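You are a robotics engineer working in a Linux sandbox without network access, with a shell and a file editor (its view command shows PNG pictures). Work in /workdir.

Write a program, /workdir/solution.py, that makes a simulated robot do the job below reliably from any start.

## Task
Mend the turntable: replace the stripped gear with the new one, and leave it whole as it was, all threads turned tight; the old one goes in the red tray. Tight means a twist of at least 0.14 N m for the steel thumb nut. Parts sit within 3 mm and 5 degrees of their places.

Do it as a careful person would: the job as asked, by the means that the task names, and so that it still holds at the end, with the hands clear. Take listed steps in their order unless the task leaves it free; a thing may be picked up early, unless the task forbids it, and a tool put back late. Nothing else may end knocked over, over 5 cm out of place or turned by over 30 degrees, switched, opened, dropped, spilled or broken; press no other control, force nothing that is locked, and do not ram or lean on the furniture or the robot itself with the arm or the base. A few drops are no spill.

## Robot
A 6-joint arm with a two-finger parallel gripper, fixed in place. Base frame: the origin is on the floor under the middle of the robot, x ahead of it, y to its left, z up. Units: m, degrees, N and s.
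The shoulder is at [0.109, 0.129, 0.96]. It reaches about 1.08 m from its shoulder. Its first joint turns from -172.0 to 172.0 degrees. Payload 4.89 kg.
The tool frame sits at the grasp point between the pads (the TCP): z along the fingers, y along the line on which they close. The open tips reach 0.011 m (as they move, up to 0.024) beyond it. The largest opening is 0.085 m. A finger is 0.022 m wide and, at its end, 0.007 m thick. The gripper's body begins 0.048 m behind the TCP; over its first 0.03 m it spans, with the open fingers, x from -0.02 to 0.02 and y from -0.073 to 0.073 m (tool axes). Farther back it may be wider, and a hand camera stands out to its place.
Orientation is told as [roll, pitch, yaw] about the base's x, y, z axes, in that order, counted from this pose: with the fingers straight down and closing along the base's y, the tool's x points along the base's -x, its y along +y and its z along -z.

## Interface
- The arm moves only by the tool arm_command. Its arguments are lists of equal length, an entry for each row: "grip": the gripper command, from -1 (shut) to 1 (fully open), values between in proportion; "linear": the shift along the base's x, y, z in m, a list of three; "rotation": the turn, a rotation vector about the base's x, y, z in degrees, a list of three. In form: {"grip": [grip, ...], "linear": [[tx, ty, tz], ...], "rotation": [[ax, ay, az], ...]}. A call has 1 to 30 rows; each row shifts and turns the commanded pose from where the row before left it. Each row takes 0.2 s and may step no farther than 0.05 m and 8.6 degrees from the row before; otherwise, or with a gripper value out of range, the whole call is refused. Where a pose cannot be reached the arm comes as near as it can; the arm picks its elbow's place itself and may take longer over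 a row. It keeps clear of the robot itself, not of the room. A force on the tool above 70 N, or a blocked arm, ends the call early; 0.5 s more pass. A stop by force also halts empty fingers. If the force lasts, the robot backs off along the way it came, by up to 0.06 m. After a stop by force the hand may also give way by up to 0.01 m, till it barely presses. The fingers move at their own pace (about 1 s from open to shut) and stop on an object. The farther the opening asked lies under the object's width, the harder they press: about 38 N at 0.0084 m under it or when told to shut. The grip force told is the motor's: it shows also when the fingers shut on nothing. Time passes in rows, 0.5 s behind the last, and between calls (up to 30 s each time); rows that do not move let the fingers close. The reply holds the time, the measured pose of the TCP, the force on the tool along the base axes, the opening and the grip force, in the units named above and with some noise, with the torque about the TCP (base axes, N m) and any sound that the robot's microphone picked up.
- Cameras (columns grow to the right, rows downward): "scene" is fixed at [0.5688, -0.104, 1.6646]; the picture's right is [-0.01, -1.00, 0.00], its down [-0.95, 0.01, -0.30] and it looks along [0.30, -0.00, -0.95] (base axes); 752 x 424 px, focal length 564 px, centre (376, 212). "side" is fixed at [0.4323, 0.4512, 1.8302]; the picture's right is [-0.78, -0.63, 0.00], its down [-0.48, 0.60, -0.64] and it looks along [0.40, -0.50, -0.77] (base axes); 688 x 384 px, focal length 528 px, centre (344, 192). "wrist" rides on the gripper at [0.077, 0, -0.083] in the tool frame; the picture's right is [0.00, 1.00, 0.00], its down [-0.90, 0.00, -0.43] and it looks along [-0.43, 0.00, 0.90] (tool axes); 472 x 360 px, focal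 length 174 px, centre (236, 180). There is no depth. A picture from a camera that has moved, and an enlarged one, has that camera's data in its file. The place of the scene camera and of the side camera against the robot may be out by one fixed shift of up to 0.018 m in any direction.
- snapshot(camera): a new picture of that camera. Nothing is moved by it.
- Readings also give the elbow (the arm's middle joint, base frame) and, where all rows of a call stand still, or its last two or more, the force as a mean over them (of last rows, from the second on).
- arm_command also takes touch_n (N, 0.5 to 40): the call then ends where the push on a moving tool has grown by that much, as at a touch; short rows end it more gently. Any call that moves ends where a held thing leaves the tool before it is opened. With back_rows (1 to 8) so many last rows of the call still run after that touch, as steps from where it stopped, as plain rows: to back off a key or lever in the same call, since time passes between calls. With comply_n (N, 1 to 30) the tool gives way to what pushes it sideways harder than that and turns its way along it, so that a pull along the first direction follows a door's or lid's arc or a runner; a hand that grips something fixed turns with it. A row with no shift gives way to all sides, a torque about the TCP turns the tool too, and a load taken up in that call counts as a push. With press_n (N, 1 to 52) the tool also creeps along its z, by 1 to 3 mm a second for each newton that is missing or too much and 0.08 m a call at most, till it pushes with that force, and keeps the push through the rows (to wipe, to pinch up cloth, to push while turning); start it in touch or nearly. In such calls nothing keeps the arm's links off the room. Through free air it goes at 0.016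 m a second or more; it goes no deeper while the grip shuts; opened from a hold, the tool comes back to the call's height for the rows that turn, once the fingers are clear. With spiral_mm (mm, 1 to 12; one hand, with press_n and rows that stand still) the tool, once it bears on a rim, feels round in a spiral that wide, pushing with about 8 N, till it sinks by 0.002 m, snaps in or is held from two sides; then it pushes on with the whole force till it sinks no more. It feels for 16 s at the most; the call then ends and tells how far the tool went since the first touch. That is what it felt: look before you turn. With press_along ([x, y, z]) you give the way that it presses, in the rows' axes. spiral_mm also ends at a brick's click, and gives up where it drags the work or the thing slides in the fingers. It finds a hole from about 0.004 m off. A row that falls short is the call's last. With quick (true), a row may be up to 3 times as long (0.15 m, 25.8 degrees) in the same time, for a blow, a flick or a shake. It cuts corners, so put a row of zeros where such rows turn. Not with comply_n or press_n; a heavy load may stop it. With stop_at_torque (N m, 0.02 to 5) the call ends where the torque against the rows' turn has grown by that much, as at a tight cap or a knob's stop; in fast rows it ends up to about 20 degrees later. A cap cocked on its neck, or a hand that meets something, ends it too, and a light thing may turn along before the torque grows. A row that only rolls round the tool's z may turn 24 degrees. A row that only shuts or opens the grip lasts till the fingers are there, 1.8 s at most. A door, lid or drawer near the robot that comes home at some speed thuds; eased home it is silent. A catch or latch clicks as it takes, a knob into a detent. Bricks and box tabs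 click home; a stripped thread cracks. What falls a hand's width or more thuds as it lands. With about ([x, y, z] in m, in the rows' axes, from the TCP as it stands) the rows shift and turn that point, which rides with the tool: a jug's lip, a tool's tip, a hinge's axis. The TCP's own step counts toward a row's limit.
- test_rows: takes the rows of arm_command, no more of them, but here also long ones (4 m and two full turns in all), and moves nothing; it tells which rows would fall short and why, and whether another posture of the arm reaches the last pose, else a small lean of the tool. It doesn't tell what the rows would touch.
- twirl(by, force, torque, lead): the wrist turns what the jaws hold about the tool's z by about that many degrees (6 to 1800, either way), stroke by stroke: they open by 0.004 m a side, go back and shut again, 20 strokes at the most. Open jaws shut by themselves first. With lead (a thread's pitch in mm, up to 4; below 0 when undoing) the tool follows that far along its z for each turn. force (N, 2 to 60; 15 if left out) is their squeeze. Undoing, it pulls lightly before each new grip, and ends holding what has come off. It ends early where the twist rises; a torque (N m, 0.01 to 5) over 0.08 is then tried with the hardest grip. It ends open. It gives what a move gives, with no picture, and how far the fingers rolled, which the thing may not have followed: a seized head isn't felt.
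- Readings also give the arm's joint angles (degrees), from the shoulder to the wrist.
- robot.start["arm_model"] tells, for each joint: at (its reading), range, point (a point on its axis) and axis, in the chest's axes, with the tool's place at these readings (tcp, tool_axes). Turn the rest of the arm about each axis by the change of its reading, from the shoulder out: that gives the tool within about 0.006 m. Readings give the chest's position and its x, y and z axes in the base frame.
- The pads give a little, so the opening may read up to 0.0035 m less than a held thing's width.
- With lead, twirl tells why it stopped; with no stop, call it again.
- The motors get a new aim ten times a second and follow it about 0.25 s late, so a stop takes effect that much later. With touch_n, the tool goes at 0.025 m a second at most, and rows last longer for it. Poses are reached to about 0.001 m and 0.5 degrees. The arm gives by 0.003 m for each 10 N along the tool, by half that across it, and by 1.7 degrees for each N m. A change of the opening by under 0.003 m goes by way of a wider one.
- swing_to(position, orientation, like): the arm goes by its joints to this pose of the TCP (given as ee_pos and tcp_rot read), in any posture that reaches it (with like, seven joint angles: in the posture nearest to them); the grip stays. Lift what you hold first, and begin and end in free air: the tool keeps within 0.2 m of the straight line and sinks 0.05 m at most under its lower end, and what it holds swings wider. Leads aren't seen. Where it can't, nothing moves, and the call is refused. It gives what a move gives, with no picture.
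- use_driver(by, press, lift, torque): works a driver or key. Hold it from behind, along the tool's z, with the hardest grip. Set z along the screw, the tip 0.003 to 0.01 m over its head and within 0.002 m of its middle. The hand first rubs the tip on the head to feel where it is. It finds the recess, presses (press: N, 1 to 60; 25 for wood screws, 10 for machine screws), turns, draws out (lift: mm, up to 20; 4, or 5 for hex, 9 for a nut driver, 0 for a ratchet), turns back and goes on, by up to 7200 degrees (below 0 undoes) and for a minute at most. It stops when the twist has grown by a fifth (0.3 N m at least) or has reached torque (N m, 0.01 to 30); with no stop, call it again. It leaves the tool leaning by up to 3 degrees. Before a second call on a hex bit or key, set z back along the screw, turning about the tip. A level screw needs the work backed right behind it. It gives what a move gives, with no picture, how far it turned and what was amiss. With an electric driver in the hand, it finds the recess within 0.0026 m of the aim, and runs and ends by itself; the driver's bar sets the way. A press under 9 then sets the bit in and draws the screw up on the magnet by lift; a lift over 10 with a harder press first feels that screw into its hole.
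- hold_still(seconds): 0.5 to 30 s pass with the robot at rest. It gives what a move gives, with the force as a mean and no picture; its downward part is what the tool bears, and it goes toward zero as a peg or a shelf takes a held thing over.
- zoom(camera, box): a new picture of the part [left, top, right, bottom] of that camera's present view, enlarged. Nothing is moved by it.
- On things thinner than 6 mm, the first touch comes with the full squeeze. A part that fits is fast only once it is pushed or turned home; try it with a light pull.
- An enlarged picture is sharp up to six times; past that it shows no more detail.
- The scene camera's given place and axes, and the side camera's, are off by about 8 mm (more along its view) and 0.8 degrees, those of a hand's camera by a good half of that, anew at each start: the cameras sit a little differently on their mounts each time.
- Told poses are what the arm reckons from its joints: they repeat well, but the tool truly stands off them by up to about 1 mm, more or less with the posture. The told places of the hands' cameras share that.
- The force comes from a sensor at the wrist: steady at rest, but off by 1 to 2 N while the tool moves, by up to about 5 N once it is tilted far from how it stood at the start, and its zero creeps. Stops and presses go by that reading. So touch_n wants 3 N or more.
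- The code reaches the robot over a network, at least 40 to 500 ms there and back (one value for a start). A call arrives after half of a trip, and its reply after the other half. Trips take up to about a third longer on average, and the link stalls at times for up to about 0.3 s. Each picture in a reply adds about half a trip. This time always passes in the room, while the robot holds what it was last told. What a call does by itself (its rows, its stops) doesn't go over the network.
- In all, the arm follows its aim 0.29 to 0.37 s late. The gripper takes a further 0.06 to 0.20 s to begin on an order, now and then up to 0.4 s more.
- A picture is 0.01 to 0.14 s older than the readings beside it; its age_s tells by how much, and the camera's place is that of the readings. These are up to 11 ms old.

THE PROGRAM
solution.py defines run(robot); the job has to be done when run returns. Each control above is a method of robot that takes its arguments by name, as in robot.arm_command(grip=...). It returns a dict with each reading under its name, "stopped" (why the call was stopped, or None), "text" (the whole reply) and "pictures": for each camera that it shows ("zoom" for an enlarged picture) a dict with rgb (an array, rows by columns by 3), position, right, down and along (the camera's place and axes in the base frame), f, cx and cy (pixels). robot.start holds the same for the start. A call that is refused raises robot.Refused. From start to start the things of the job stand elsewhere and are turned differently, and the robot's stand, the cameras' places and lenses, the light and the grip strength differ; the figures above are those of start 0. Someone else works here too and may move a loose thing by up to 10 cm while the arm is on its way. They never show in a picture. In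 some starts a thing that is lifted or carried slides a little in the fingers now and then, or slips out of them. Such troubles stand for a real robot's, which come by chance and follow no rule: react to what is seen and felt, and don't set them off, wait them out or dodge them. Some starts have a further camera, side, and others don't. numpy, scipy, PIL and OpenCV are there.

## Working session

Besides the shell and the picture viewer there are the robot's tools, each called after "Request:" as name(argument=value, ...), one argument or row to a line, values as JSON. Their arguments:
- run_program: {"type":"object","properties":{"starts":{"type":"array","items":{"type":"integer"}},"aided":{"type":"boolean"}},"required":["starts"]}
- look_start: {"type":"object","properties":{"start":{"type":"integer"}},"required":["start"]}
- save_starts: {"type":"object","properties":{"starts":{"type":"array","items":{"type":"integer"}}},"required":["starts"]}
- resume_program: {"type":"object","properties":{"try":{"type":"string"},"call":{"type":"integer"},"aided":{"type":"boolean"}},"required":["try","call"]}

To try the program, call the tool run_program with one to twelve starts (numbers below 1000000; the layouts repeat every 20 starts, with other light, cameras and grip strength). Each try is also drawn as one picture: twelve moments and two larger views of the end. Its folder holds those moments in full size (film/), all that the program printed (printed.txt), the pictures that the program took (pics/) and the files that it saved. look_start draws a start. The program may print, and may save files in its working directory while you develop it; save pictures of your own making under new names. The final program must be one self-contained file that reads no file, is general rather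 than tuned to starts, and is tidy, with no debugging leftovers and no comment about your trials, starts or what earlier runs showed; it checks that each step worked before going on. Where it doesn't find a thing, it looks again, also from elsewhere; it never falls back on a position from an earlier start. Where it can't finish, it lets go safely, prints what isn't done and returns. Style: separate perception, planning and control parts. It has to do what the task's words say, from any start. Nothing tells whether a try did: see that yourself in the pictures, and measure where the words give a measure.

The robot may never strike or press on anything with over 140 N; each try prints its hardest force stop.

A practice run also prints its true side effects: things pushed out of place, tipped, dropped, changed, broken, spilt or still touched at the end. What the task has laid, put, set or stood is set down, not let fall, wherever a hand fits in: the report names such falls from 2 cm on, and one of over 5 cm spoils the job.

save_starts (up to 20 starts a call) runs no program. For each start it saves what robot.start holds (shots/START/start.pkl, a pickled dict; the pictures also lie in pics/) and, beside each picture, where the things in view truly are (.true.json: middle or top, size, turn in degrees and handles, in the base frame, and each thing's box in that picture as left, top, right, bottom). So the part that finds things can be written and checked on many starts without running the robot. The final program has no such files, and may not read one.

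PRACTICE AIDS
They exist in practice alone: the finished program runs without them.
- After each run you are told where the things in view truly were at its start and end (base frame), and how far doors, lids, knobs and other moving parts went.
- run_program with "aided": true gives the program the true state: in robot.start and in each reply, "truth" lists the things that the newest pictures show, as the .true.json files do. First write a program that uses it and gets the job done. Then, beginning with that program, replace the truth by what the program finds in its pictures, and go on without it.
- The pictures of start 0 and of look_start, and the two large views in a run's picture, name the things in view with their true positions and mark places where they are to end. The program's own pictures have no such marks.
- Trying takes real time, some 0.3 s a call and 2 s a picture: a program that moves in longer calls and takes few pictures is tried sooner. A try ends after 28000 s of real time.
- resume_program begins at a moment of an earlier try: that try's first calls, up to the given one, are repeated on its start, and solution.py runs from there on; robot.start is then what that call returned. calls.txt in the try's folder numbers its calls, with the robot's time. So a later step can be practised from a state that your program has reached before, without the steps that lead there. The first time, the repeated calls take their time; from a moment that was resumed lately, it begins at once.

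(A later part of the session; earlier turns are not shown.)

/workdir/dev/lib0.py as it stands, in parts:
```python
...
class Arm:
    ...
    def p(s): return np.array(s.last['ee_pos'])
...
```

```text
truly, at the start (base frame, m): new gear middle [0.849, -0.203, 0.771], turned -58.0 degrees; black step gear middle [0.74, -0.027, 0.766], turned -90.0 degrees; brass step gear middle [0.74, -0.056, 0.771], turned -90.0 degrees; aluminium bearing plate middle [0.74, -0.031, 0.786], turned -90.0 degrees; turntable motor middle [0.74, -0.08, 0.796], turned -90.0 degrees; blue index disc middle [0.74, 0.007, 0.8], turned -90.0 degrees; turntable deck middle [0.74, 0.007, 0.811], turned -90.0 degrees; steel thumb nut middle [0.74, -0.123, 0.795], turned -90.0 degrees; stripped gear middle [0.74, 0.007, 0.783], turned -90.0 degrees; red tray top [0.695, -0.255, 0.744], turned -90.0 degrees; turntable base middle [0.74, -0.03, 0.77], turned -90.0 degrees; black switch cap middle [0.81, 0.275, 0.748], turned -90.0 degrees; curve tile middle [0.788, 0.344, 0.751], turned -94.0 degrees; buffer stop tile middle [0.705, 0.427, 0.751], turned 2.0 degrees; black switch cap middle [0.87, 0.275, 0.748], turned -90.0 degrees
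truly, at the end (base frame, m): new gear middle [0.849, -0.203, 0.771], turned -58.0 degrees; black step gear middle [0.74, -0.027, 0.766], turned -90.0 degrees; brass step gear middle [0.74, -0.056, 0.771], turned -90.0 degrees; aluminium bearing plate middle [0.74, -0.031, 0.786], turned -90.0 degrees; turntable motor middle [0.74, -0.08, 0.796], turned -90.0 degrees; blue index disc middle [0.741, 0.169, 0.744], turned -90.0 degrees; turntable deck middle [0.65, -0.061, 0.747], turned -90.0 degrees; steel thumb nut middle [0.74, 0.062, 0.795], turned -90.0 degrees; steel thumb nut middle [0.74, -0.123, 0.795], turned -90.0 degrees; stripped gear middle [0.74, 0.007, 0.783], turned -90.0 degrees; red tray top [0.695, -0.255, 0.744], turned -90.0 degrees; black switch cap middle [0.81, 0.275, 0.748], turned -90.0 degrees; black switch cap middle [0.87, 0.275, 0.748], turned -90.0 degrees; curve tile middle [0.788, 0.344, 0.751], turned -94.0 degrees; turntable base middle [0.74, -0.03, 0.77], turned -90.0 degrees; blank tile middle [0.871, 0.344, 0.751], turned -88.0 degrees
B [ 0.74 -0.03  0.  ] [[0.06, 0.0, 0.0], [0.0677, 0.1378, 0.0]]
    rel deck [  0.5  -0.5 -59.3] -90.0 0
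    rel deck [  0.   -0.4 -17.7] -90.0 0
    rel deck [  0.2  -0.6 -17.9] -90.0 0
    rel deck [  0.3  -1.1 -17.5] -90.0 0
    rel deck [  0.   -0.8 -17.8] -90.0 0
put deck 0.0001
    rel disc [  0.3  -0.6 -70. ] -90.0 0
    rel disc [ -0.2  -0.4 -17.9] -90.0 0
    rel disc [ -0.2  -0.3 -18.3] -90.0 0
    rel disc [  0.3   0.3 -17.5] -90.0 0
    rel disc [ -0.1   0.3 -18.1] -90.0 0
put disc -0.0001
    rel deck [ 1.000e-01 -1.000e+00 -1.231e+02] -90.0 0
    rel deck [ -0.1  -0.9 -17.9] -90.0 0
    rel deck [  0.1  -0.8 -18.4] -90.0 0
    rel deck [ -0.5  -0.8 -17.9] -90.0 0
    rel deck [  0.   -0.5 -17.8] -90.0 0
put deck 0.0004
    rel disc [  -0.5    0.  -125.5] -90.0 0
    rel disc [ -0.7  -1.1 -18.6] -90.0 0
    rel disc [ -0.3  -1.  -19. ] -90.0 0
    rel disc [ -0.4  -1.  -18.1] -90.0 0
    rel disc [  0.5  -0.6 -18.7] -90.0 0
put disc 0.0008
    rel d [   0.8   -1.  -176. ] -90.0 0
    rel d [ -90.2 -231.  -173. ] -90.0 0
    rel d [  -0.2 -163.  -137. ] -90.0 0
Traceback (most recent call last):
  File "solution.py", line 92, in run
    a.go([a.p[0],a.p[1],0.92]); rel('d')
                                ~~~^^^^^
  File "solution.py", line 72, in rel
    if name in t['name']: print('    rel',name,np.round((np.array(t['centre'])-a.p)*1000,1),t['yaw'],t['tilt'])
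                                                                  ~^^^^^^^^^^
KeyError: 'centre'

start 4: the program crashed; ended at 153 s after 112 calls; force stops 0; side effects: none; picture: runs/010_start4/film.png
truly, at the start (base frame, m): new gear middle [0.839, -0.238, 0.771], turned 166.0 degrees; black step gear middle [0.74, -0.077, 0.766], turned -90.0 degrees; brass step gear middle [0.74, -0.106, 0.771], turned -90.0 degrees; aluminium bearing plate middle [0.74, -0.081, 0.786], turned -90.0 degrees; turntable motor middle [0.74, -0.13, 0.796], turned -90.0 degrees; blue index disc middle [0.74, -0.043, 0.8], turned -90.0 degrees; turntable deck middle [0.74, -0.043, 0.811], turned -90.0 degrees; steel thumb nut middle [0.74, -0.173, 0.795], turned -90.0 degrees; stripped gear middle [0.74, -0.043, 0.783], turned -90.0 degrees; red tray top [0.695, -0.305, 0.744], turned -90.0 degrees; purple tank wagon middle [0.603, -0.51, 0.756], turned -93.0 degrees; brown railcar middle [0.655, -0.452, 0.756], turned -89.0 degrees; red tray middle [0.695, -0.305, 0.755], turned -90.0 degrees; white goods wagon middle [0.603, -0.567, 0.756], turned -88.0 degrees
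truly, at the end (base frame, m): new gear middle [0.839, -0.238, 0.771], turned 166.0 degrees; black step gear middle [0.74, -0.077, 0.766], turned -90.0 degrees; brass step gear middle [0.74, -0.106, 0.771], turned -90.0 degrees; aluminium bearing plate middle [0.74, -0.081, 0.786], turned -90.0 degrees; turntable motor middle [0.74, -0.13, 0.796], turned -90.0 degrees; blue index disc middle [0.74, 0.119, 0.744], turned -90.0 degrees; turntable deck middle [0.65, -0.11, 0.747], turned -90.0 degrees; steel thumb nut middle [0.74, 0.012, 0.795], turned -90.0 degrees; steel thumb nut middle [0.74, -0.173, 0.795], turned -90.0 degrees; stripped gear middle [0.74, -0.043, 0.783], turned -90.0 degrees; red tray top [0.695, -0.305, 0.744], turned -90.0 degrees; black switch cap middle [0.81, 0.225, 0.748], turned -90.0 degrees; black switch cap middle [0.87, 0.225, 0.748], turned -90.0 degrees; curve tile middle [0.788, 0.294, 0.751], turned -94.0 degrees; turntable base middle [0.74, -0.08, 0.77], turned -90.0 degrees; blank tile middle [0.871, 0.294, 0.751], turned -88.0 degrees
B [ 0.74 -0.08  0.  ] [[0.06, 0.0, 0.0], [0.1791, 0.0698, 0.0]]
    rel deck [  0.1  -1.2 -59. ] -90.0 0
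    rel deck [  0.2   0.4 -16.8] -90.0 0
    rel deck [  0.3   0.4 -17.4] -90.0 0
    rel deck [  0.2   0.7 -17.5] -90.0 0
    rel deck [ -0.1   0.7 -17. ] -90.0 0
put deck -0.0008
    rel disc [ -0.5  -0.3 -70.3] -90.0 0
    rel disc [ -0.1  -0.8 -17.9] -90.0 0
    rel disc [  0.1  -1.  -18. ] -90.0 0
    rel disc [  0.2  -0.4 -17.8] -90.0 0
    rel disc [ -0.7  -1.1 -18.2] -90.0 0
put disc 0.0
    rel deck [   0.     1.8 -123. ] -90.0 0
    rel deck [  0.    0.5 -17.6] -90.0 0
    rel deck [  0.    0.1 -17.5] -90.0 0
    rel deck [  0.2   0.4 -17.7] -90.0 0
    rel deck [ -0.1  -0.2 -18.2] -90.0 0
put deck -0.0001
    rel disc [  -0.8   -1.1 -125.6] -90.0 0
    rel disc [ -0.3  -1.1 -17.5] -90.0 0
    rel disc [  0.2  -1.6 -17.2] -90.0 0
    rel disc [ -0.1  -1.4 -18.2] -90.0 0
    rel disc [ -0.7  -0.7 -17.8] -90.0 0
put disc 0.0002
    rel d [   0.2   -0.6 -175.7] -90.0 0
    rel d [ -89.8 -229.6 -172.7] -90.0 0
    rel d [   0.2 -162.6 -136.7] -90.0 0
Traceback (most recent call last):
  File "solution.py", line 92, in run
    a.go([a.p[0],a.p[1],0.92]); rel('d')
                                ~~~^^^^^
  File "solution.py", line 72, in rel
    if name in t['name']: print('    rel',name,np.round((np.array(t['centre'])-a.p)*1000,1),t['yaw'],t['tilt'])
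                                                                  ~^^^^^^^^^^
KeyError: 'centre'

start 5: the program crashed; ended at 120 s after 112 calls; force stops 0; side effects: none; picture: runs/010_start5/film.png
truly, at the start (base frame, m): new gear middle [0.914, -0.247, 0.771], turned -18.0 degrees; black step gear middle [0.84, 0.023, 0.766], turned -90.0 degrees; brass step gear middle [0.84, -0.006, 0.771], turned -90.0 degrees; aluminium bearing plate middle [0.84, 0.019, 0.786], turned -90.0 degrees; turntable motor middle [0.84, -0.03, 0.796], turned -90.0 degrees; blue index disc middle [0.84, 0.057, 0.8], turned -90.0 degrees; turntable deck middle [0.84, 0.057, 0.811], turned -90.0 degrees; steel thumb nut middle [0.84, 0.112, 0.795], turned -90.0 degrees; steel thumb nut middle [0.84, -0.073, 0.795], turned -90.0 degrees; stripped gear middle [0.84, 0.057, 0.783], turned -90.0 degrees; red tray top [0.795, -0.205, 0.744], turned -90.0 degrees
truly, at the end (base frame, m): new gear middle [0.914, -0.247, 0.771], turned -18.0 degrees; black step gear middle [0.84, 0.023, 0.766], turned -90.0 degrees; brass step gear middle [0.84, -0.006, 0.771], turned -90.0 degrees; aluminium bearing plate middle [0.84, 0.019, 0.786], turned -90.0 degrees; turntable motor middle [0.84, -0.03, 0.796], turned -90.0 degrees; blue index disc middle [0.839, 0.219, 0.744], turned -90.0 degrees; turntable deck middle [0.75, -0.01, 0.747], turned -90.0 degrees; steel thumb nut middle [0.84, 0.112, 0.795], turned -90.0 degrees; steel thumb nut middle [0.84, -0.073, 0.795], turned -90.0 degrees; stripped gear middle [0.84, 0.057, 0.783], turned -90.0 degrees; red tray top [0.795, -0.205, 0.744], turned -90.0 degrees; black switch cap middle [0.91, 0.325, 0.748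], turned -90.0 degrees; black switch cap middle [0.97, 0.325, 0.748], turned -90.0 degrees; curve tile middle [0.888, 0.394, 0.751], turned -94.0 degrees; turntable base middle [0.84, 0.02, 0.77], turned -90.0 degrees; blank tile middle [0.971, 0.394, 0.751], turned -88.0 degrees
B [0.84 0.02 0.  ] [[0.06, 0.0, 0.0], [0.0422, 0.1368, 0.0]]
    rel deck [ -0.1  -0.3 -59.1] -90.0 0
    rel deck [ -0.2   0.  -17.4] -90.0 0
    rel deck [  0.3   0.3 -18.1] -90.0 0
    rel deck [  0.    0.  -17.8] -90.0 0
    rel deck [ -0.4  -0.1 -18.2] -90.0 0
put deck -0.0001
    rel disc [ -0.1  -0.7 -70.7] -90.0 0
    rel disc [  0.    0.3 -17.8] -90.0 1
    rel disc [ -0.7   0.2 -17.8] -90.0 1
    rel disc [ -1.3  -0.5 -18.1] -90.0 1
    rel disc [ -0.8   0.5 -17.8] -90.0 1
put disc 0.0
    rel deck [  -0.7    0.2 -124.3] -90.0 0
    rel deck [ -0.3   0.  -17.5] -90.0 0
    rel deck [  0.4   0.2 -17.6] -90.0 0
    rel deck [  0.1   0.  -17.2] -90.0 0
    rel deck [ -0.1  -0.5 -17.7] -90.0 0
put deck -0.0001
    rel disc [  -0.3   -0.2 -125.5] -90.0 0
    rel disc [ -0.4  -0.3 -18.1] -90.0 0
    rel disc [ -0.3   0.1 -17.6] -90.0 0
    rel disc [ -0.6  -0.2 -17.8] -90.0 0
    rel disc [ -0.1  -0.7 -18.8] -90.0 0
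put disc 0.0004
    rel d [  -0.9   -1.  -176.4] -90.0 0
    rel d [ -89.9 -230.  -173.4] -90.0 0
    rel d [ 1.000e-01 -1.630e+02 -1.374e+02] -90.0 0
Traceback (most recent call last):
  File "solution.py", line 92, in run
    a.go([a.p[0],a.p[1],0.92]); rel('d')
                                ~~~^^^^^
  File "solution.py", line 72, in rel
    if name in t['name']: print('    rel',name,np.round((np.array(t['centre'])-a.p)*1000,1),t['yaw'],t['tilt'])
                                                                  ~^^^^^^^^^^
KeyError: 'centre'

start 6: the program crashed; ended at 126 s after 112 calls; force stops 0; side effects: none; picture: runs/010_start6/film.png
truly, at the start (base frame, m): new gear middle [0.88, -0.333, 0.771], turned -141.0 degrees; black step gear middle [0.79, -0.077, 0.766], turned -90.0 degrees; brass step gear middle [0.79, -0.106, 0.771], turned -90.0 degrees; aluminium bearing plate middle [0.79, -0.081, 0.786], turned -90.0 degrees; turntable motor middle [0.79, -0.13, 0.796], turned -90.0 degrees; blue index disc middle [0.79, -0.043, 0.8], turned -90.0 degrees; turntable deck middle [0.79, -0.043, 0.811], turned -90.0 degrees; steel thumb nut middle [0.79, -0.173, 0.795], turned -90.0 degrees; stripped gear middle [0.79, -0.043, 0.783], turned -90.0 degrees; red tray top [0.745, -0.305, 0.744], turned -90.0 degrees; purple tank wagon middle [0.653, -0.51, 0.756], turned -93.0 degrees; brown railcar middle [0.705, -0.452, 0.756], turned -89.0 degrees; white goods wagon middle [0.653, -0.567, 0.756], turned -88.0 degrees; red tray middle [0.745, -0.305, 0.755], turned -90.0 degrees; green coal wagon middle [0.747, -0.51, 0.751], turned -87.0 degrees; blue coal wagon middle [0.653, -0.624, 0.751], turned -90.0 degrees
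truly, at the end (base frame, m): new gear middle [0.88, -0.333, 0.771], turned -141.0 degrees; black step gear middle [0.79, -0.077, 0.766], turned -90.0 degrees; brass step gear middle [0.79, -0.106, 0.771], turned -90.0 degrees; aluminium bearing plate middle [0.79, -0.08, 0.786], turned -90.0 degrees; turntable motor middle [0.79, -0.13, 0.796], turned -90.0 degrees; blue index disc middle [0.789, 0.119, 0.744], turned -90.0 degrees; turntable deck middle [0.701, -0.11, 0.747], turned -90.0 degrees; steel thumb nut middle [0.79, 0.012, 0.795], turned -90.0 degrees; steel thumb nut middle [0.79, -0.173, 0.795], turned -90.0 degrees; stripped gear middle [0.79, -0.043, 0.783], turned -90.0 degrees; red tray top [0.745, -0.305, 0.744], turned -90.0 degrees; black switch cap middle [0.86, 0.225, 0.748], turned -90.0 degrees; black switch cap middle [0.92, 0.225, 0.748], turned -90.0 degrees; curve tile middle [0.838, 0.294, 0.751], turned -94.0 degrees; turntable base middle [0.79, -0.08, 0.77], turned -90.0 degrees; blank tile middle [0.921, 0.294, 0.751], turned -88.0 degrees
B [ 0.79 -0.08  0.  ] [[0.06, 0.0, 0.0], [0.1735, 0.0785, 0.0]]
    rel deck [  0.3  -0.5 -59.1] -90.0 0
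    rel deck [ -0.1  -0.8 -18.3] -90.0 0
    rel deck [  0.1  -0.6 -18.7] -90.0 0
    rel deck [ -0.3  -0.3 -18.7] -90.0 0
    rel deck [ -0.5   0.  -18.8] -90.0 0
put deck 0.0006
    rel disc [ -0.6  -1.6 -69.5] -90.0 0
    rel disc [  0.3  -0.9 -18.3] -90.0 0
    rel disc [ -0.7  -0.8 -18.3] -90.0 0
    rel disc [ -0.2  -1.2 -18. ] -90.0 0
    rel disc [  0.1  -0.9 -18. ] -90.0 0
put disc 0.0002
    rel deck [  -0.8   -1.2 -123.2] -90.0 0
    rel deck [ -0.3  -0.3 -18.1] -90.0 0
    rel deck [ -0.2  -0.3 -18.4] -90.0 0
    rel deck [  0.4  -1.  -18.6] -90.0 0
    rel deck [  0.2  -1.2 -18.5] -90.0 0
put deck 0.0003
    rel disc [ 3.000e-01 -1.000e-01 -1.258e+02] -90.0 0
    rel disc [ -0.4  -0.9 -17.8] -90.0 0
    rel disc [ -0.5  -1.5 -17.7] -90.0 0
    rel disc [ -0.6  -1.1 -18.1] -90.0 0
    rel disc [ -0.4  -0.7 -18.2] -90.0 0
put disc -0.0002
    rel d [  -0.8   -0.9 -175.9] -90.0 0
    rel d [ -88.8 -229.9 -172.9] -90.0 0
    rel d [   0.2 -162.9 -136.9] -90.0 0
Traceback (most recent call last):
  File "solution.py", line 92, in run
    a.go([a.p[0],a.p[1],0.92]); rel('d')
                                ~~~^^^^^
  File "solution.py", line 72, in rel
    if name in t['name']: print('    rel',name,np.round((np.array(t['centre'])-a.p)*1000,1),t['yaw'],t['tilt'])
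                                                                  ~^^^^^^^^^^
KeyError: 'centre'

start 7: the program crashed; ended at 118 s after 112 calls; force stops 0; side effects: none; picture: runs/010_start7/film.png
truly, at the start (base frame, m): new gear middle [0.945, -0.199, 0.771], turned -34.0 degrees; black step gear middle [0.84, 0.023, 0.766], turned -90.0 degrees; brass step gear middle [0.84, -0.006, 0.771], turned -90.0 degrees; aluminium bearing plate middle [0.84, 0.019, 0.786], turned -90.0 degrees; turntable motor middle [0.84, -0.03, 0.796], turned -90.0 degrees; blue index disc middle [0.84, 0.057, 0.8], turned -90.0 degrees; turntable deck middle [0.84, 0.057, 0.811], turned -90.0 degrees; steel thumb nut middle [0.84, -0.073, 0.795], turned -90.0 degrees; stripped gear middle [0.84, 0.057, 0.783], turned -90.0 degrees; red tray top [0.795, -0.205, 0.744], turned -90.0 degrees; turntable base middle [0.84, 0.02, 0.77], turned -90.0 degrees; red tray middle [0.795, -0.205, 0.755], turned -90.0 degrees
truly, at the end (base frame, m): new gear middle [0.945, -0.199, 0.771], turned -34.0 degrees; black step gear middle [0.84, 0.023, 0.766], turned -90.0 degrees; brass step gear middle [0.84, -0.006, 0.771], turned -90.0 degrees; aluminium bearing plate middle [0.84, 0.019, 0.786], turned -90.0 degrees; turntable motor middle [0.84, -0.03, 0.796], turned -90.0 degrees; blue index disc middle [0.841, 0.219, 0.744], turned -90.0 degrees; turntable deck middle [0.751, -0.011, 0.747], turned -90.0 degrees; steel thumb nut middle [0.84, 0.112, 0.795], turned -90.0 degrees; steel thumb nut middle [0.84, -0.073, 0.795], turned -90.0 degrees; stripped gear middle [0.84, 0.057, 0.783], turned -90.0 degrees; red tray top [0.795, -0.205, 0.744], turned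 -90.0 degrees; black switch cap middle [0.91, 0.325, 0.748], turned -90.0 degrees; black switch cap middle [0.97, 0.325, 0.748], turned -90.0 degrees; curve tile middle [0.888, 0.394, 0.751], turned -94.0 degrees; turntable base middle [0.84, 0.02, 0.77], turned -90.0 degrees; blank tile middle [0.971, 0.394, 0.751], turned -88.0 degrees
B [0.84 0.02 0.  ] [[0.06, 0.0, 0.0], [0.0984, 0.1326, 0.0]]
    rel deck [  0.1   0.  -58.9] -90.0 0
    rel deck [  0.    0.1 -17.8] -90.0 0
    rel deck [  0.3   0.1 -18.2] -90.0 0
    rel deck [ -0.2   0.3 -17.5] -90.0 0
    rel deck [  0.    0.4 -18.7] -90.0 0
put deck -0.0
    rel disc [  0.2  -1.8 -69.7] -90.0 0
    rel disc [  0.6  -1.2 -17.6] -90.0 0
    rel disc [  0.4  -1.2 -17.8] -90.0 0
    rel disc [  0.5  -0.7 -17.2] -90.0 0
    rel disc [  0.4  -1.8 -17.7] -90.0 0
put disc 0.0
    rel deck [-4.000e-01  1.000e-01 -1.229e+02] -90.0 0
    rel deck [  0.7  -1.5 -17.9] -90.0 0
    rel deck [ -0.1  -1.4 -18.4] -90.0 0
    rel deck [  0.5  -1.1 -17.8] -90.0 0
    rel deck [  0.7  -0.9 -18.5] -90.0 0
put deck 0.0006
    rel disc [   0.7   -2.5 -125.9] -90.0 0
    rel disc [  0.2   0.1 -17.5] -90.0 0
    rel disc [  0.4   0.1 -17.6] -90.0 0
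    rel disc [  0.   -0.7 -17.5] -90.0 0
    rel disc [ -0.3  -0.7 -17.5] -90.0 0
put disc -0.0001
    rel d [   0.9   -0.6 -175.9] -90.0 0
    rel d [ -89.1 -230.6 -172.9] -90.0 0
    rel d [-1.000e-01 -1.626e+02 -1.369e+02] -90.0 0
Traceback (most recent call last):
  File "solution.py", line 92, in run
    a.go([a.p[0],a.p[1],0.92]); rel('d')
                                ~~~^^^^^
  File "solution.py", line 72, in rel
    if name in t['name']: print('    rel',name,np.round((np.array(t['centre'])-a.p)*1000,1),t['yaw'],t['tilt'])
                                                                  ~^^^^^^^^^^
KeyError: 'centre'

start 8: the program crashed; ended at 110 s after 112 calls; force stops 0; side effects: none; picture: runs/010_start8/film.png
truly, at the start (base frame, m): new gear middle [0.907, -0.378, 0.771], turned 100.0 degrees; black step gear middle [0.79, -0.127, 0.766], turned -90.0 degrees; brass step gear middle [0.79, -0.156, 0.771], turned -90.0 degrees; aluminium bearing plate middle [0.79, -0.131, 0.786], turned -90.0 degrees; turntable motor middle [0.79, -0.18, 0.796], turned -90.0 degrees; blue index disc middle [0.79, -0.093, 0.8], turned -90.0 degrees; turntable deck middle [0.79, -0.093, 0.811], turned -90.0 degrees; steel thumb nut middle [0.79, -0.223, 0.795], turned -90.0 degrees; stripped gear middle [0.79, -0.093, 0.783], turned -90.0 degrees; red tray top [0.745, -0.355, 0.744], turned -90.0 degrees; turntable base middle [0.79, -0.13, 0.77], turned -90.0 degrees; red tray middle [0.745, -0.355, 0.755], turned -90.0 degrees; wooden motor rest middle [0.915, -0.21, 0.75], turned -90.0 degrees
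truly, at the end (base frame, m): new gear middle [0.907, -0.378, 0.771], turned 100.0 degrees; black step gear middle [0.79, -0.127, 0.766], turned -90.0 degrees; brass step gear middle [0.79, -0.156, 0.771], turned -90.0 degrees; aluminium bearing plate middle [0.79, -0.131, 0.786], turned -90.0 degrees; turntable motor middle [0.79, -0.18, 0.796], turned -90.0 degrees; blue index disc middle [0.79, 0.07, 0.744], turned -90.0 degrees; turntable deck middle [0.701, -0.16, 0.747], turned -90.0 degrees; steel thumb nut middle [0.79, -0.038, 0.795], turned -90.0 degrees; steel thumb nut middle [0.79, -0.223, 0.795], turned -90.0 degrees; stripped gear middle [0.79, -0.093, 0.783], turned -90.0 degrees; red tray top [0.745, -0.355, 0.744], turned -90.0 degrees; black switch cap middle [0.86, 0.175, 0.748], turned -90.0 degrees; black switch cap middle [0.92, 0.175, 0.748], turned -90.0 degrees; curve tile middle [0.838, 0.244, 0.751], turned -94.0 degrees; turntable base middle [0.79, -0.13, 0.77], turned -90.0 degrees; blank tile middle [0.921, 0.244, 0.751], turned -88.0 degrees
B [ 0.79 -0.13  0.  ] [[0.06, 0.0, 0.0], [0.1245, 0.122, 0.0]]
    rel deck [  0.6  -0.2 -59.3] -90.0 0
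    rel deck [  0.1  -0.4 -17.4] -90.0 0
    rel deck [  0.   -0.4 -17.7] -90.0 0
    rel deck [  0.4  -0.5 -17.9] -90.0 0
    rel deck [  0.6  -0.1 -17.7] -90.0 0
put deck -0.0003
    rel disc [  0.1  -0.5 -70.2] -90.0 0
    rel disc [  0.9  -1.2 -17.4] -90.0 1
    rel disc [  1.1  -1.3 -17. ] -90.0 1
    rel disc [ -0.4  -1.3 -17. ] -90.0 1
    rel disc [  1.   -1.3 -17.4] -90.0 1
put disc -0.0002
    rel deck [   1.3    0.9 -123.6] -90.0 0
    rel deck [  0.1   0.6 -17.8] -90.0 0
    rel deck [  0.5   0.3 -18.4] -90.0 0
    rel deck [  0.3   0.2 -18.1] -90.0 0
    rel deck [  0.3   0.2 -18.4] -90.0 0
put deck 0.0002
    rel disc [  -0.6   -1.2 -125.7] -90.0 0
    rel disc [  0.7  -0.1 -18.1] -90.0 0
    rel disc [ -0.1   0.  -17.8] -90.0 0
    rel disc [  0.7   0.2 -18. ] -90.0 0
    rel disc [  0.1   0.3 -18.5] -90.0 0
put disc 0.0001
    rel d [   0.     0.7 -176.1] -90.0 0
    rel d [ -89.  -229.3 -173.1] -90.0 0
    rel d [   0.  -162.3 -137.1] -90.0 0
Traceback (most recent call last):
  File "solution.py", line 92, in run
    a.go([a.p[0],a.p[1],0.92]); rel('d')
                                ~~~^^^^^
  File "solution.py", line 72, in rel
    if name in t['name']: print('    rel',name,np.round((np.array(t['centre'])-a.p)*1000,1),t['yaw'],t['tilt'])
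                                                                  ~^^^^^^^^^^
KeyError: 'centre'

start 9: the program crashed; ended at 122 s after 112 calls; force stops 0; side effects: none; picture: runs/010_start9/film.png
truly, at the start (base frame, m): new gear middle [0.777, -0.218, 0.771], turned 161.0 degrees; black step gear middle [0.69, -0.027, 0.766], turned -90.0 degrees; brass step gear middle [0.69, -0.056, 0.771], turned -90.0 degrees; aluminium bearing plate middle [0.69, -0.031, 0.786], turned -90.0 degrees; turntable motor middle [0.69, -0.08, 0.796], turned -90.0 degrees; blue index disc middle [0.69, 0.007, 0.8], turned -90.0 degrees; turntable deck middle [0.69, 0.007, 0.811], turned -90.0 degrees; steel thumb nut middle [0.69, -0.123, 0.795], turned -90.0 degrees; stripped gear middle [0.69, 0.007, 0.783], turned -90.0 degrees; red tray top [0.645, -0.255, 0.744], turned -90.0 degrees; buffer stop tile middle [0.655, 0.427, 0.751], turned 2.0 degrees
truly, at the end (base frame, m): new gear middle [0.777, -0.218, 0.771], turned 161.0 degrees; black step gear middle [0.69, -0.027, 0.766], turned -90.0 degrees; brass step gear middle [0.69, -0.056, 0.771], turned -90.0 degrees; aluminium bearing plate middle [0.69, -0.031, 0.786], turned -90.0 degrees; turntable motor middle [0.69, -0.08, 0.796], turned -90.0 degrees; blue index disc middle [0.691, 0.17, 0.744], turned -90.0 degrees; turntable deck middle [0.601, -0.06, 0.747], turned -90.0 degrees; steel thumb nut middle [0.69, 0.062, 0.795], turned -90.0 degrees; steel thumb nut middle [0.69, -0.123, 0.795], turned -90.0 degrees; stripped gear middle [0.69, 0.007, 0.783], turned -90.0 degrees; red tray top [0.645, -0.255, 0.744], turned -90.0 degrees; black switch cap middle [0.76, 0.275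, 0.748], turned -90.0 degrees; black switch cap middle [0.82, 0.275, 0.748], turned -90.0 degrees; curve tile middle [0.738, 0.344, 0.751], turned -94.0 degrees; turntable base middle [0.69, -0.03, 0.77], turned -90.0 degrees; blank tile middle [0.821, 0.344, 0.751], turned -88.0 degrees
B [ 0.69 -0.03  0.  ] [[0.06, 0.0, 0.0], [0.0328, 0.1353, 0.0]]
    rel deck [  0.8  -0.9 -58.5] -90.0 0
    rel deck [  0.5  -0.3 -18.6] -90.0 1
    rel deck [ -0.1  -0.3 -18.8] -90.0 1
    rel deck [  0.8  -0.3 -19.1] -90.0 1
    rel deck [  1.1   0.3 -18.5] -90.0 1
put deck 0.0011
    rel disc [ -0.5  -1.3 -70.1] -90.0 0
    rel disc [  0.8  -0.3 -18. ] -90.0 1
    rel disc [  1.   -0.4 -17.5] -90.0 1
    rel disc [  0.8  -0.1 -18.1] -90.0 1
    rel disc [  0.6  -0.3 -18.2] -90.0 1
put disc 0.0006
    rel deck [   0.5   -0.7 -122.9] -90.0 0
    rel deck [  1.1   0.2 -17.9] -90.0 0
    rel deck [  0.6   0.2 -18. ] -90.0 0
    rel deck [  0.6  -0.1 -18.1] -90.0 0
    rel deck [  0.6  -0.3 -18.3] -90.0 0
put deck 0.0002
    rel disc [   0.5    0.7 -126.2] -90.0 0
    rel disc [  0.4  -0.2 -18. ] -90.0 0
    rel disc [  0.5  -0.4 -18.1] -90.0 0
    rel disc [  0.3   0.  -17.6] -90.0 0
    rel disc [  0.    0.  -17.5] -90.0 0
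put disc 0.0001
    rel d [   1.5    0.4 -175.8] -90.0 0
    rel d [ -88.5 -229.6 -172.8] -90.0 0
    rel d [   0.5 -162.6 -136.8] -90.0 0
Traceback (most recent call last):
  File "solution.py", line 92, in run
    a.go([a.p[0],a.p[1],0.92]); rel('d')
                                ~~~^^^^^
  File "solution.py", line 72, in rel
    if name in t['name']: print('    rel',name,np.round((np.array(t['centre'])-a.p)*1000,1),t['yaw'],t['tilt'])
                                                                  ~^^^^^^^^^^
KeyError: 'centre'

start 10: the program crashed; ended at 134 s after 112 calls; force stops 0; side effects: none; picture: runs/010_start10/film.png
truly, at the start (base frame, m): new gear middle [0.813, -0.303, 0.771], turned -137.0 degrees; black step gear middle [0.74, -0.077, 0.766], turned -90.0 degrees; brass step gear middle [0.74, -0.106, 0.771], turned -90.0 degrees; aluminium bearing plate middle [0.74, -0.081, 0.786], turned -90.0 degrees; turntable motor middle [0.74, -0.13, 0.796], turned -90.0 degrees; blue index disc middle [0.74, -0.043, 0.8], turned -90.0 degrees; turntable deck middle [0.74, -0.043, 0.811], turned -90.0 degrees; steel thumb nut middle [0.74, -0.173, 0.795], turned -90.0 degrees; stripped gear middle [0.74, -0.043, 0.783], turned -90.0 degrees; red tray top [0.695, -0.305, 0.744], turned -90.0 degrees; red tray middle [0.695, -0.305, 0.755], turned -90.0 degrees; brown railcar middle [0.655, -0.452, 0.756], turned -89.0 degrees; purple tank wagon middle [0.603, -0.51, 0.756], turned -93.0 degrees
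truly, at the end (base frame, m): new gear middle [0.813, -0.303, 0.771], turned -137.0 degrees; black step gear middle [0.74, -0.077, 0.766], turned -90.0 degrees; brass step gear middle [0.74, -0.106, 0.771], turned -90.0 degrees; aluminium bearing plate middle [0.74, -0.081, 0.786], turned -90.0 degrees; turntable motor middle [0.74, -0.13, 0.796], turned -90.0 degrees; blue index disc middle [0.739, 0.119, 0.744], turned -90.0 degrees; turntable deck middle [0.649, -0.11, 0.747], turned -90.0 degrees; steel thumb nut middle [0.74, 0.012, 0.795], turned -90.0 degrees; steel thumb nut middle [0.74, -0.173, 0.795], turned -90.0 degrees; stripped gear middle [0.74, -0.043, 0.783], turned -90.0 degrees; red tray top [0.695, -0.305, 0.744], turned -90.0 degrees; black switch cap middle [0.81, 0.225, 0.748], turned -90.0 degrees; black switch cap middle [0.87, 0.225, 0.748], turned -90.0 degrees; curve tile middle [0.788, 0.294, 0.751], turned -94.0 degrees; turntable base middle [0.74, -0.08, 0.77], turned -90.0 degrees; blank tile middle [0.871, 0.294, 0.751], turned -88.0 degrees
B [ 0.74 -0.08  0.  ] [[0.06, 0.0, 0.0], [0.173, 0.0792, 0.0]]
    rel deck [ -0.1  -0.7 -58.2] -90.0 0
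    rel deck [ -1.   -0.8 -18.1] -90.0 1
    rel deck [ -1.2  -0.5 -18.1] -90.0 1
    rel deck [ -0.6  -0.3 -18.3] -90.0 1
    rel deck [ -0.2  -0.3 -18.3] -90.0 1
put deck 0.0004
    rel disc [ -0.1   0.1 -70.3] -90.0 0
    rel disc [ -0.9  -0.9 -18.1] -90.0 1
    rel disc [ -1.   -0.9 -18. ] -90.0 1
    rel disc [ -1.1  -0.6 -18.2] -90.0 1
    rel disc [ -0.5  -0.7 -18.3] -90.0 1
put disc 0.0004
    rel deck [  -0.7    0.7 -123.2] -90.0 0
    rel deck [ -0.7   0.6 -17.1] -90.0 0
    rel deck [ -0.1   0.5 -17.5] -90.0 0
    rel deck [ -0.6  -0.1 -21.3] -90.0 0
    rel deck [ -0.8   0.3 -21.3] -90.0 0
put deck 0.0033
    rel disc [  -0.5   -1.4 -125.8] -90.0 0
    rel disc [ -1.   -1.  -18.9] -90.0 0
    rel disc [ -0.9  -0.8 -18.3] -90.0 0
    rel disc [ -0.3  -1.  -18.5] -90.0 0
    rel disc [ -1.1  -1.4 -18.6] -90.0 0
put disc 0.001
    rel d [  -1.2   -1.2 -176.2] -90.0 0
    rel d [ -91.2 -230.2 -173.2] -90.0 0
    rel d [  -0.2 -163.2 -137.2] -90.0 0
Traceback (most recent call last):
  File "solution.py", line 92, in run
    a.go([a.p[0],a.p[1],0.92]); rel('d')
                                ~~~^^^^^
  File "solution.py", line 72, in rel
    if name in t['name']: print('    rel',name,np.round((np.array(t['centre'])-a.p)*1000,1),t['yaw'],t['tilt'])
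                                                                  ~^^^^^^^^^^
KeyError: 'centre'

start 11: the program crashed; ended at 115 s after 111 calls; force stops 0; side effects: none; picture: runs/010_start11/film.png
truly, at the start (base frame, m): new gear middle [0.95, -0.161, 0.771], turned -176.0 degrees; black step gear middle [0.74, 0.073, 0.766], turned -90.0 degrees; brass step gear middle [0.74, 0.044, 0.771], turned -90.0 degrees; aluminium bearing plate middle [0.74, 0.069, 0.786], turned -90.0 degrees; turntable motor middle [0.74, 0.02, 0.796], turned -90.0 degrees; blue index disc middle [0.74, 0.107, 0.8], turned -90.0 degrees; turntable deck middle [0.74, 0.107, 0.811], turned -90.0 degrees; steel thumb nut middle [0.74, 0.162, 0.795], turned -90.0 degrees; steel thumb nut middle [0.74, -0.023, 0.795], turned -90.0 degrees; stripped gear middle [0.74, 0.107, 0.783], turned -90.0 degrees; red tray top [0.695, -0.155, 0.744], turned -90.0 degrees; turntable base middle [0.74, 0.07, 0.77], turned -90.0 degrees; black switch cap middle [0.81, 0.375, 0.748], turned -90.0 degrees; curve tile middle [0.788, 0.444, 0.751], turned -94.0 degrees; wooden motor rest middle [0.865, -0.01, 0.75], turned -90.0 degrees; black switch cap middle [0.87, 0.375, 0.748], turned -90.0 degrees
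truly, at the end (base frame, m): new gear middle [0.95, -0.161, 0.771], turned -176.0 degrees; black step gear middle [0.74, 0.073, 0.766], turned -90.0 degrees; brass step gear middle [0.74, 0.044, 0.771], turned -90.0 degrees; aluminium bearing plate middle [0.74, 0.069, 0.786], turned -90.0 degrees; turntable motor middle [0.74, 0.02, 0.796], turned -90.0 degrees; blue index disc middle [0.74, 0.269, 0.744], turned -90.0 degrees; turntable deck middle [0.65, 0.038, 0.747], turned -90.0 degrees; steel thumb nut middle [0.74, 0.162, 0.795], turned -90.0 degrees; steel thumb nut middle [0.74, -0.023, 0.795], turned -90.0 degrees; stripped gear middle [0.74, 0.107, 0.783], turned -90.0 degrees; red tray top [0.695, -0.155, 0.744], turned -90.0 degrees; black switch cap middle [0.81, 0.375, 0.748], turned -90.0 degrees; black switch cap middle [0.87, 0.375, 0.748], turned -90.0 degrees; curve tile middle [0.788, 0.444, 0.751], turned -94.0 degrees; turntable base middle [0.74, 0.07, 0.77], turned -90.0 degrees; blank tile middle [0.871, 0.444, 0.751], turned -88.0 degrees
B [0.74 0.07 0.  ] [[0.06, 0.0, 0.0], [0.048, 0.1375, 0.0]]
    rel deck [ -0.5  -1.  -58.5] -90.0 0
    rel deck [  0.7  -0.9 -17.8] -90.0 0
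    rel deck [  0.3  -1.1 -18.3] -90.0 0
    rel deck [  0.6  -1.1 -18.3] -90.0 0
    rel deck [ -0.3  -0.9 -18.2] -90.0 0
put deck 0.0003
    rel disc [ -0.6  -0.3 -69.4] -90.0 0
    rel disc [  0.4  -0.2 -18. ] -90.0 1
    rel disc [  0.3  -0.2 -17.9] -90.0 1
    rel disc [  0.1  -0.5 -17.6] -90.0 1
    rel disc [ -0.1  -0.8 -18.5] -90.0 1
put disc 0.0005
    rel deck [   1.    -1.7 -122.5] -90.0 0
    rel deck [  0.   -1.2 -17.8] -90.0 0
    rel deck [  0.2  -1.3 -17.6] -90.0 0
    rel deck [  0.3  -1.7 -17.5] -90.0 0
    rel deck [  0.1  -1.8 -18.4] -90.0 0
put deck -0.0002
    rel disc [   1.1   -1.5 -126.3] -90.0 0
    rel disc [ -0.2  -1.3 -17.3] -90.0 0
    rel disc [  0.1  -0.6 -16.8] -90.0 0
    rel disc [ -0.3  -0.8 -17.3] -90.0 0
    rel disc [  0.4  -1.3 -17.7] -90.0 0
put disc 0.0
    rel d [   0.5   -1.2 -175.5] -90.0 0
    rel d [ -89.5 -232.2 -172.5] -90.0 0
    rel d [   0.5 -163.2 -136.5] -90.0 0
Traceback (most recent call last):
  File "solution.py", line 92, in run
    a.go([a.p[0],a.p[1],0.92]); rel('d')
                                ~~~^^^^^
  File "solution.py", line 72, in rel
    if name in t['name']: print('    rel',name,np.round((np.array(t['centre'])-a.p)*1000,1),t['yaw'],t['tilt'])
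                                                                  ~^^^^^^^^^^
KeyError: 'centre'
```

```bash
cd /workdir
ls runs/010_start0; python3 - <<'EOF'
import pickle
from PIL import Image
M=Image.new('RGB',(472*4,360*3))
for k,s in enumerate([0,1,8,11]):
    L=pickle.load(open(f'/workdir/runs/010_start{s}/calib.pkl','rb'))
    M.paste(Image.fromarray(L[0][1]['rgb']),(472*k,0))
L=pickle.load(open(f'/workdir/runs/010_start4/calib.pkl','rb'))
z=[l for l in L if l[0]=='zoom']
for k,l in enumerate(z): M.paste(Image.fromarray(l[1]['rgb']),(472*(k%4),360*(1+k//4))); print(l[1]['f'],l[1]['cx'],l[1]['cy'])
M.save('/tmp/a.png')
EOF
```

```text
calib.pkl
calls.txt
film
film.png
pics
printed.txt
solution.py
327.9 237.9 255.5
279.1 235.2 289.3
257.0 239.7 248.8
277.9 237.6 288.0
320.6 237.8 299.1
334.6 219.6 264.8
```

View /tmp/a.png

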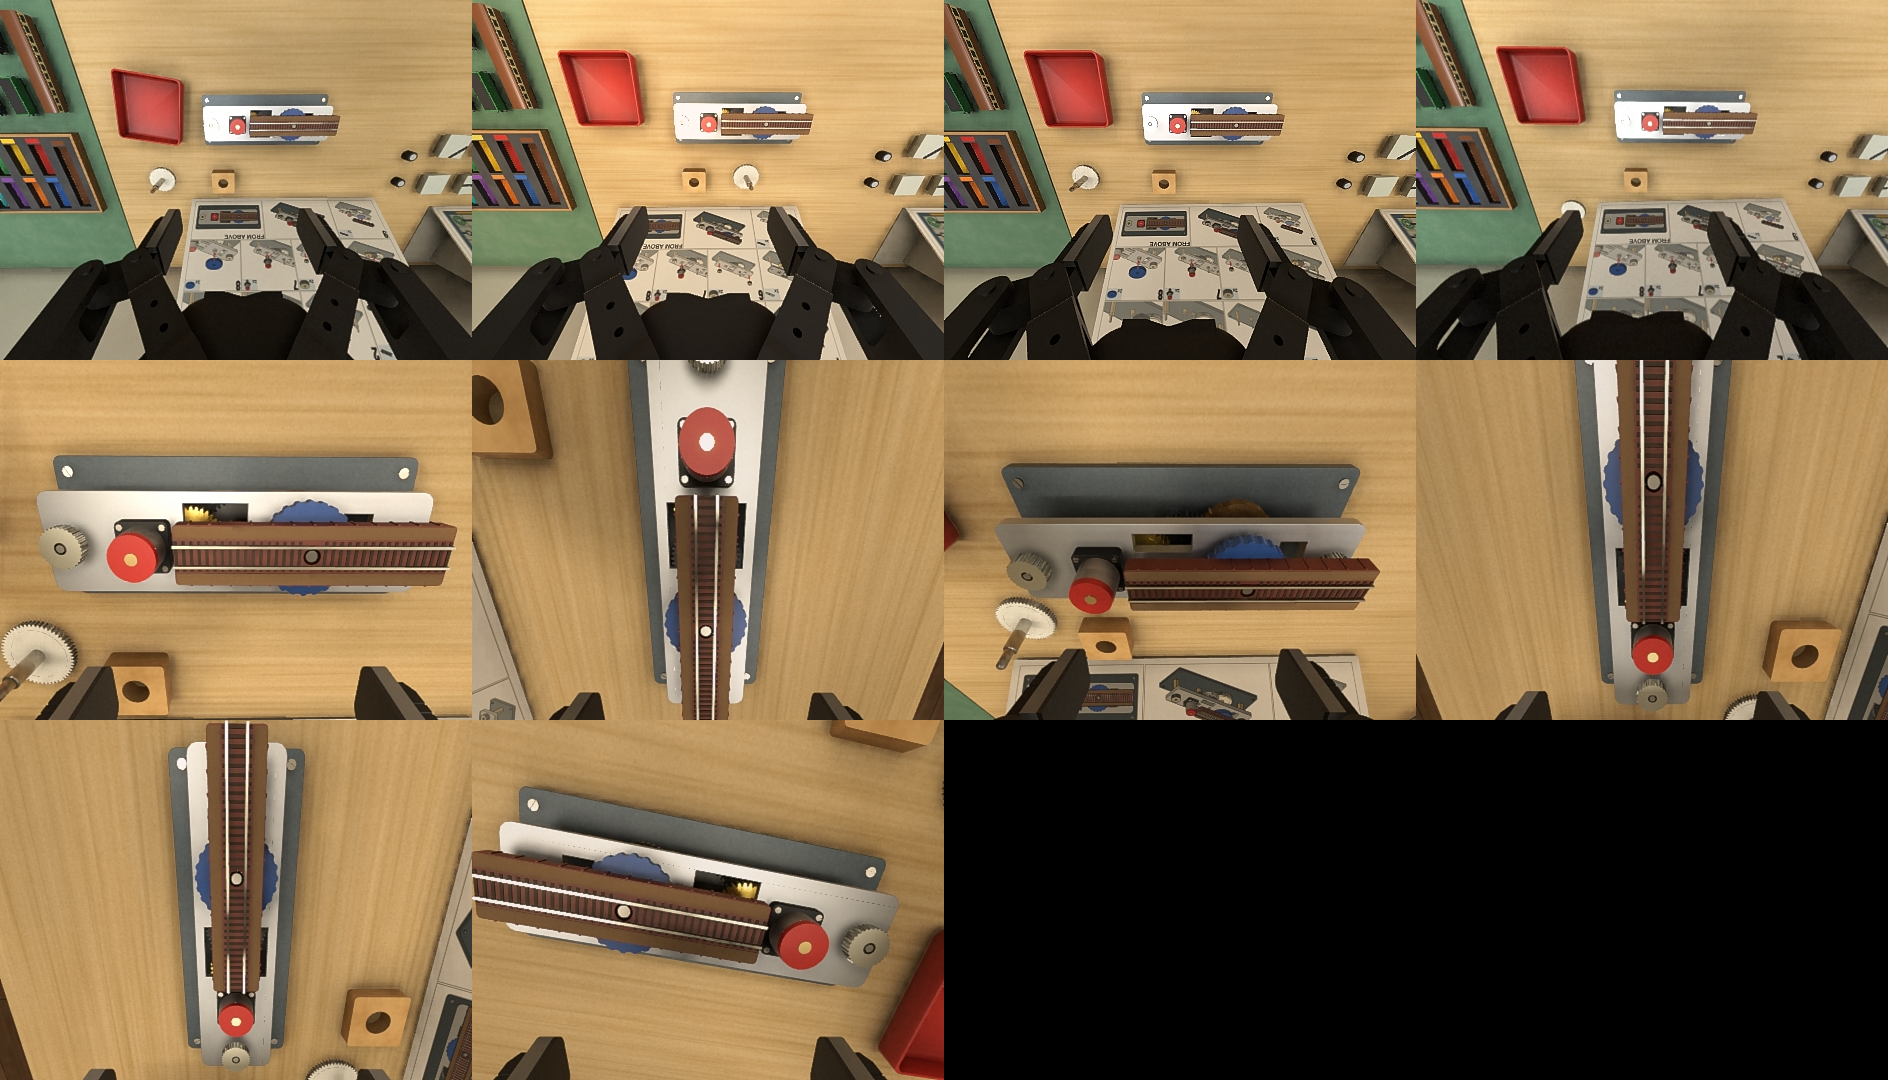

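```bash
cd /workdir; cat > dev/cal_test.py <<'EOF'
import pickle,numpy as np,cv2,sys
from scipy.optimize import least_squares
from scipy.spatial.transform import Rotation as Rot
def pose(p): return np.array(p['position']),np.column_stack([p['right'],p['down'],p['along']])
def proj(p,X,m):
    t,R=pose(p); t=t+R@m[:3]; R=R@Rot.from_rotvec(m[3:]).as_matrix()
    d=(np.atleast_2d(X)-t)@R
    return np.column_stack([p['cx']+p['f']*d[:,0]/d[:,2]-.5,p['cy']+p['f']*d[:,1]/d[:,2]-.5])
def dot(p,X):
    im=p['rgb'].astype(np.float32)+8
    red=(im[...,0]-im[...,1])/(im[...,0]+im[...,1])
    u,v=proj(p,X,np.zeros(6))[0]; sc=p['f']/((X-p['position'])@p['along'])
    m=((red>0.25)&(im[...,1]<1.35*im[...,2])&(im[...,0]>90)).astype(np.uint8)
    cs,h=cv2.findContours(m,cv2.RETR_CCOMP,cv2.CHAIN_APPROX_NONE)
    best=None
    for c,k in zip(cs,h[0]):
        if k[3]<0 or len(c)<8: continue
        A=cv2.contourArea(c)/sc**2/np.pi; cc=c[:,0].mean(0)
        if not 0.002**2<A<0.005**2: continue
        d=np.hypot(*(cc-[u,v]))/sc
        if d<0.02 and (best is None or d<best[0]): best=(d,cc,np.sqrt(A))
    if best is None: return None
    cc=best[1]; yy,xx=np.mgrid[:360,:472]; r=np.hypot(xx-cc[0],yy-cc[1])/sc
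    g=im[...,1]; lo=np.median(g[(r>0.005)&(r<0.007)]); hi=np.median(g[r<0.002])
    w=np.clip(((g-lo)/(hi-lo)-0.2)/0.6,0,1)*(r<0.0055)
    return np.array([(w*xx).sum(),(w*yy).sum()])/w.sum(),sc
if __name__=='__main__':
  np.set_printoptions(precision=2,suppress=True,linewidth=150)
  for s in range(12):
    L=pickle.load(open(f'runs/010_start{s}/calib.pkl','rb'))
    mt=[t for t in L[2][4] if t['name']=='turntable motor'][0]['centre']; X=np.array([mt[0],mt[1],0.821])
    obs=[]
    for l in L:
        if l[0]!='zoom': continue
        d=dot(l[1],X)
        if d: obs.append((l[1],)+d)
    def res(q): return np.concatenate([(proj(p,q[6:],q[:6])[0]-uv)/sc*1e4 for p,uv,sc in obs]+[q[:3]/0.005,q[3:6]/0.008])
    r=least_squares(res,np.r_[np.zeros(6),X],x_scale=1e-3)
    sd=np.sqrt(np.diag(np.linalg.inv(r.jac.T@r.jac)))
    print(s,len(obs),'t',r.x[:3]*1e3,'r',np.degrees(r.x[3:6]),'X',(r.x[6:]-X)*1e3,'rms mm',round(np.sqrt(np.mean(r.fun[:-6]**2))/10,3),'sd',sd[6:]*1e3)
EOF
python3 dev/cal_test.py
```

```text
0 6 t [-3.09  0.45 -8.62] r [0.   0.21 0.36] X [-1.3  -0.12  0.87] rms mm 0.035 sd [0.23 0.31 0.8 ]
1 6 t [ 0.22  3.91 -4.82] r [ 0.34 -0.2  -0.06] X [1.12 1.51 2.04] rms mm 0.047 sd [0.22 0.29 0.73]
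2 6 t [-3.57  2.83  7.47] r [ 0.43 -0.32  0.63] X [-0.54 -0.66  0.33] rms mm 0.07 sd [0.22 0.28 0.71]
3 6 t [-0.74 -0.09  5.8 ] r [ 0.19 -0.07 -0.44] X [ 0.43 -0.89  0.68] rms mm 0.105 sd [0.22 0.27 0.71]
4 6 t [-1.1   4.2  -0.15] r [-0.03  0.53  0.32] X [0.14 0.18 1.75] rms mm 0.073 sd [0.23 0.28 0.7 ]
5 5 t [ 1.95 -1.64 -0.94] r [-0.56  0.27 -0.13] X [-0.23  0.18 -5.21] rms mm 0.045 sd [0.29 0.32 4.86]
6 6 t [-1.78 -3.1  -2.24] r [-0.03  0.    0.37] X [-1.73 -0.3  -0.76] rms mm 0.108 sd [0.23 0.3  0.77]
7 6 t [  0.05   2.14 -10.19] r [ 0.07  0.21 -0.86] X [ 0.97  0.37 -0.34] rms mm 0.088 sd [0.23 0.3  0.74]
8 6 t [ 3.64 -1.12  2.01] r [ 0.14 -0.11 -0.02] X [ 0.66 -0.27 -0.66] rms mm 0.059 sd [0.22 0.29 0.75]
9 6 t [ 1.83 -3.    4.28] r [ 0.46 -0.43  0.34] X [ 0.73  0.34 -0.36] rms mm 0.101 sd [0.23 0.28 0.75]
10 6 t [4.57 2.61 3.87] r [-0.22  0.05 -0.65] X [ 1.45 -1.68  2.92] rms mm 0.033 sd [0.23 0.27 0.73]
11 6 t [4.2  0.64 3.34] r [-0.11 -0.08 -0.24] X [-1.1   0.89  0.07] rms mm 0.094 sd [0.23 0.28 0.7 ]
```

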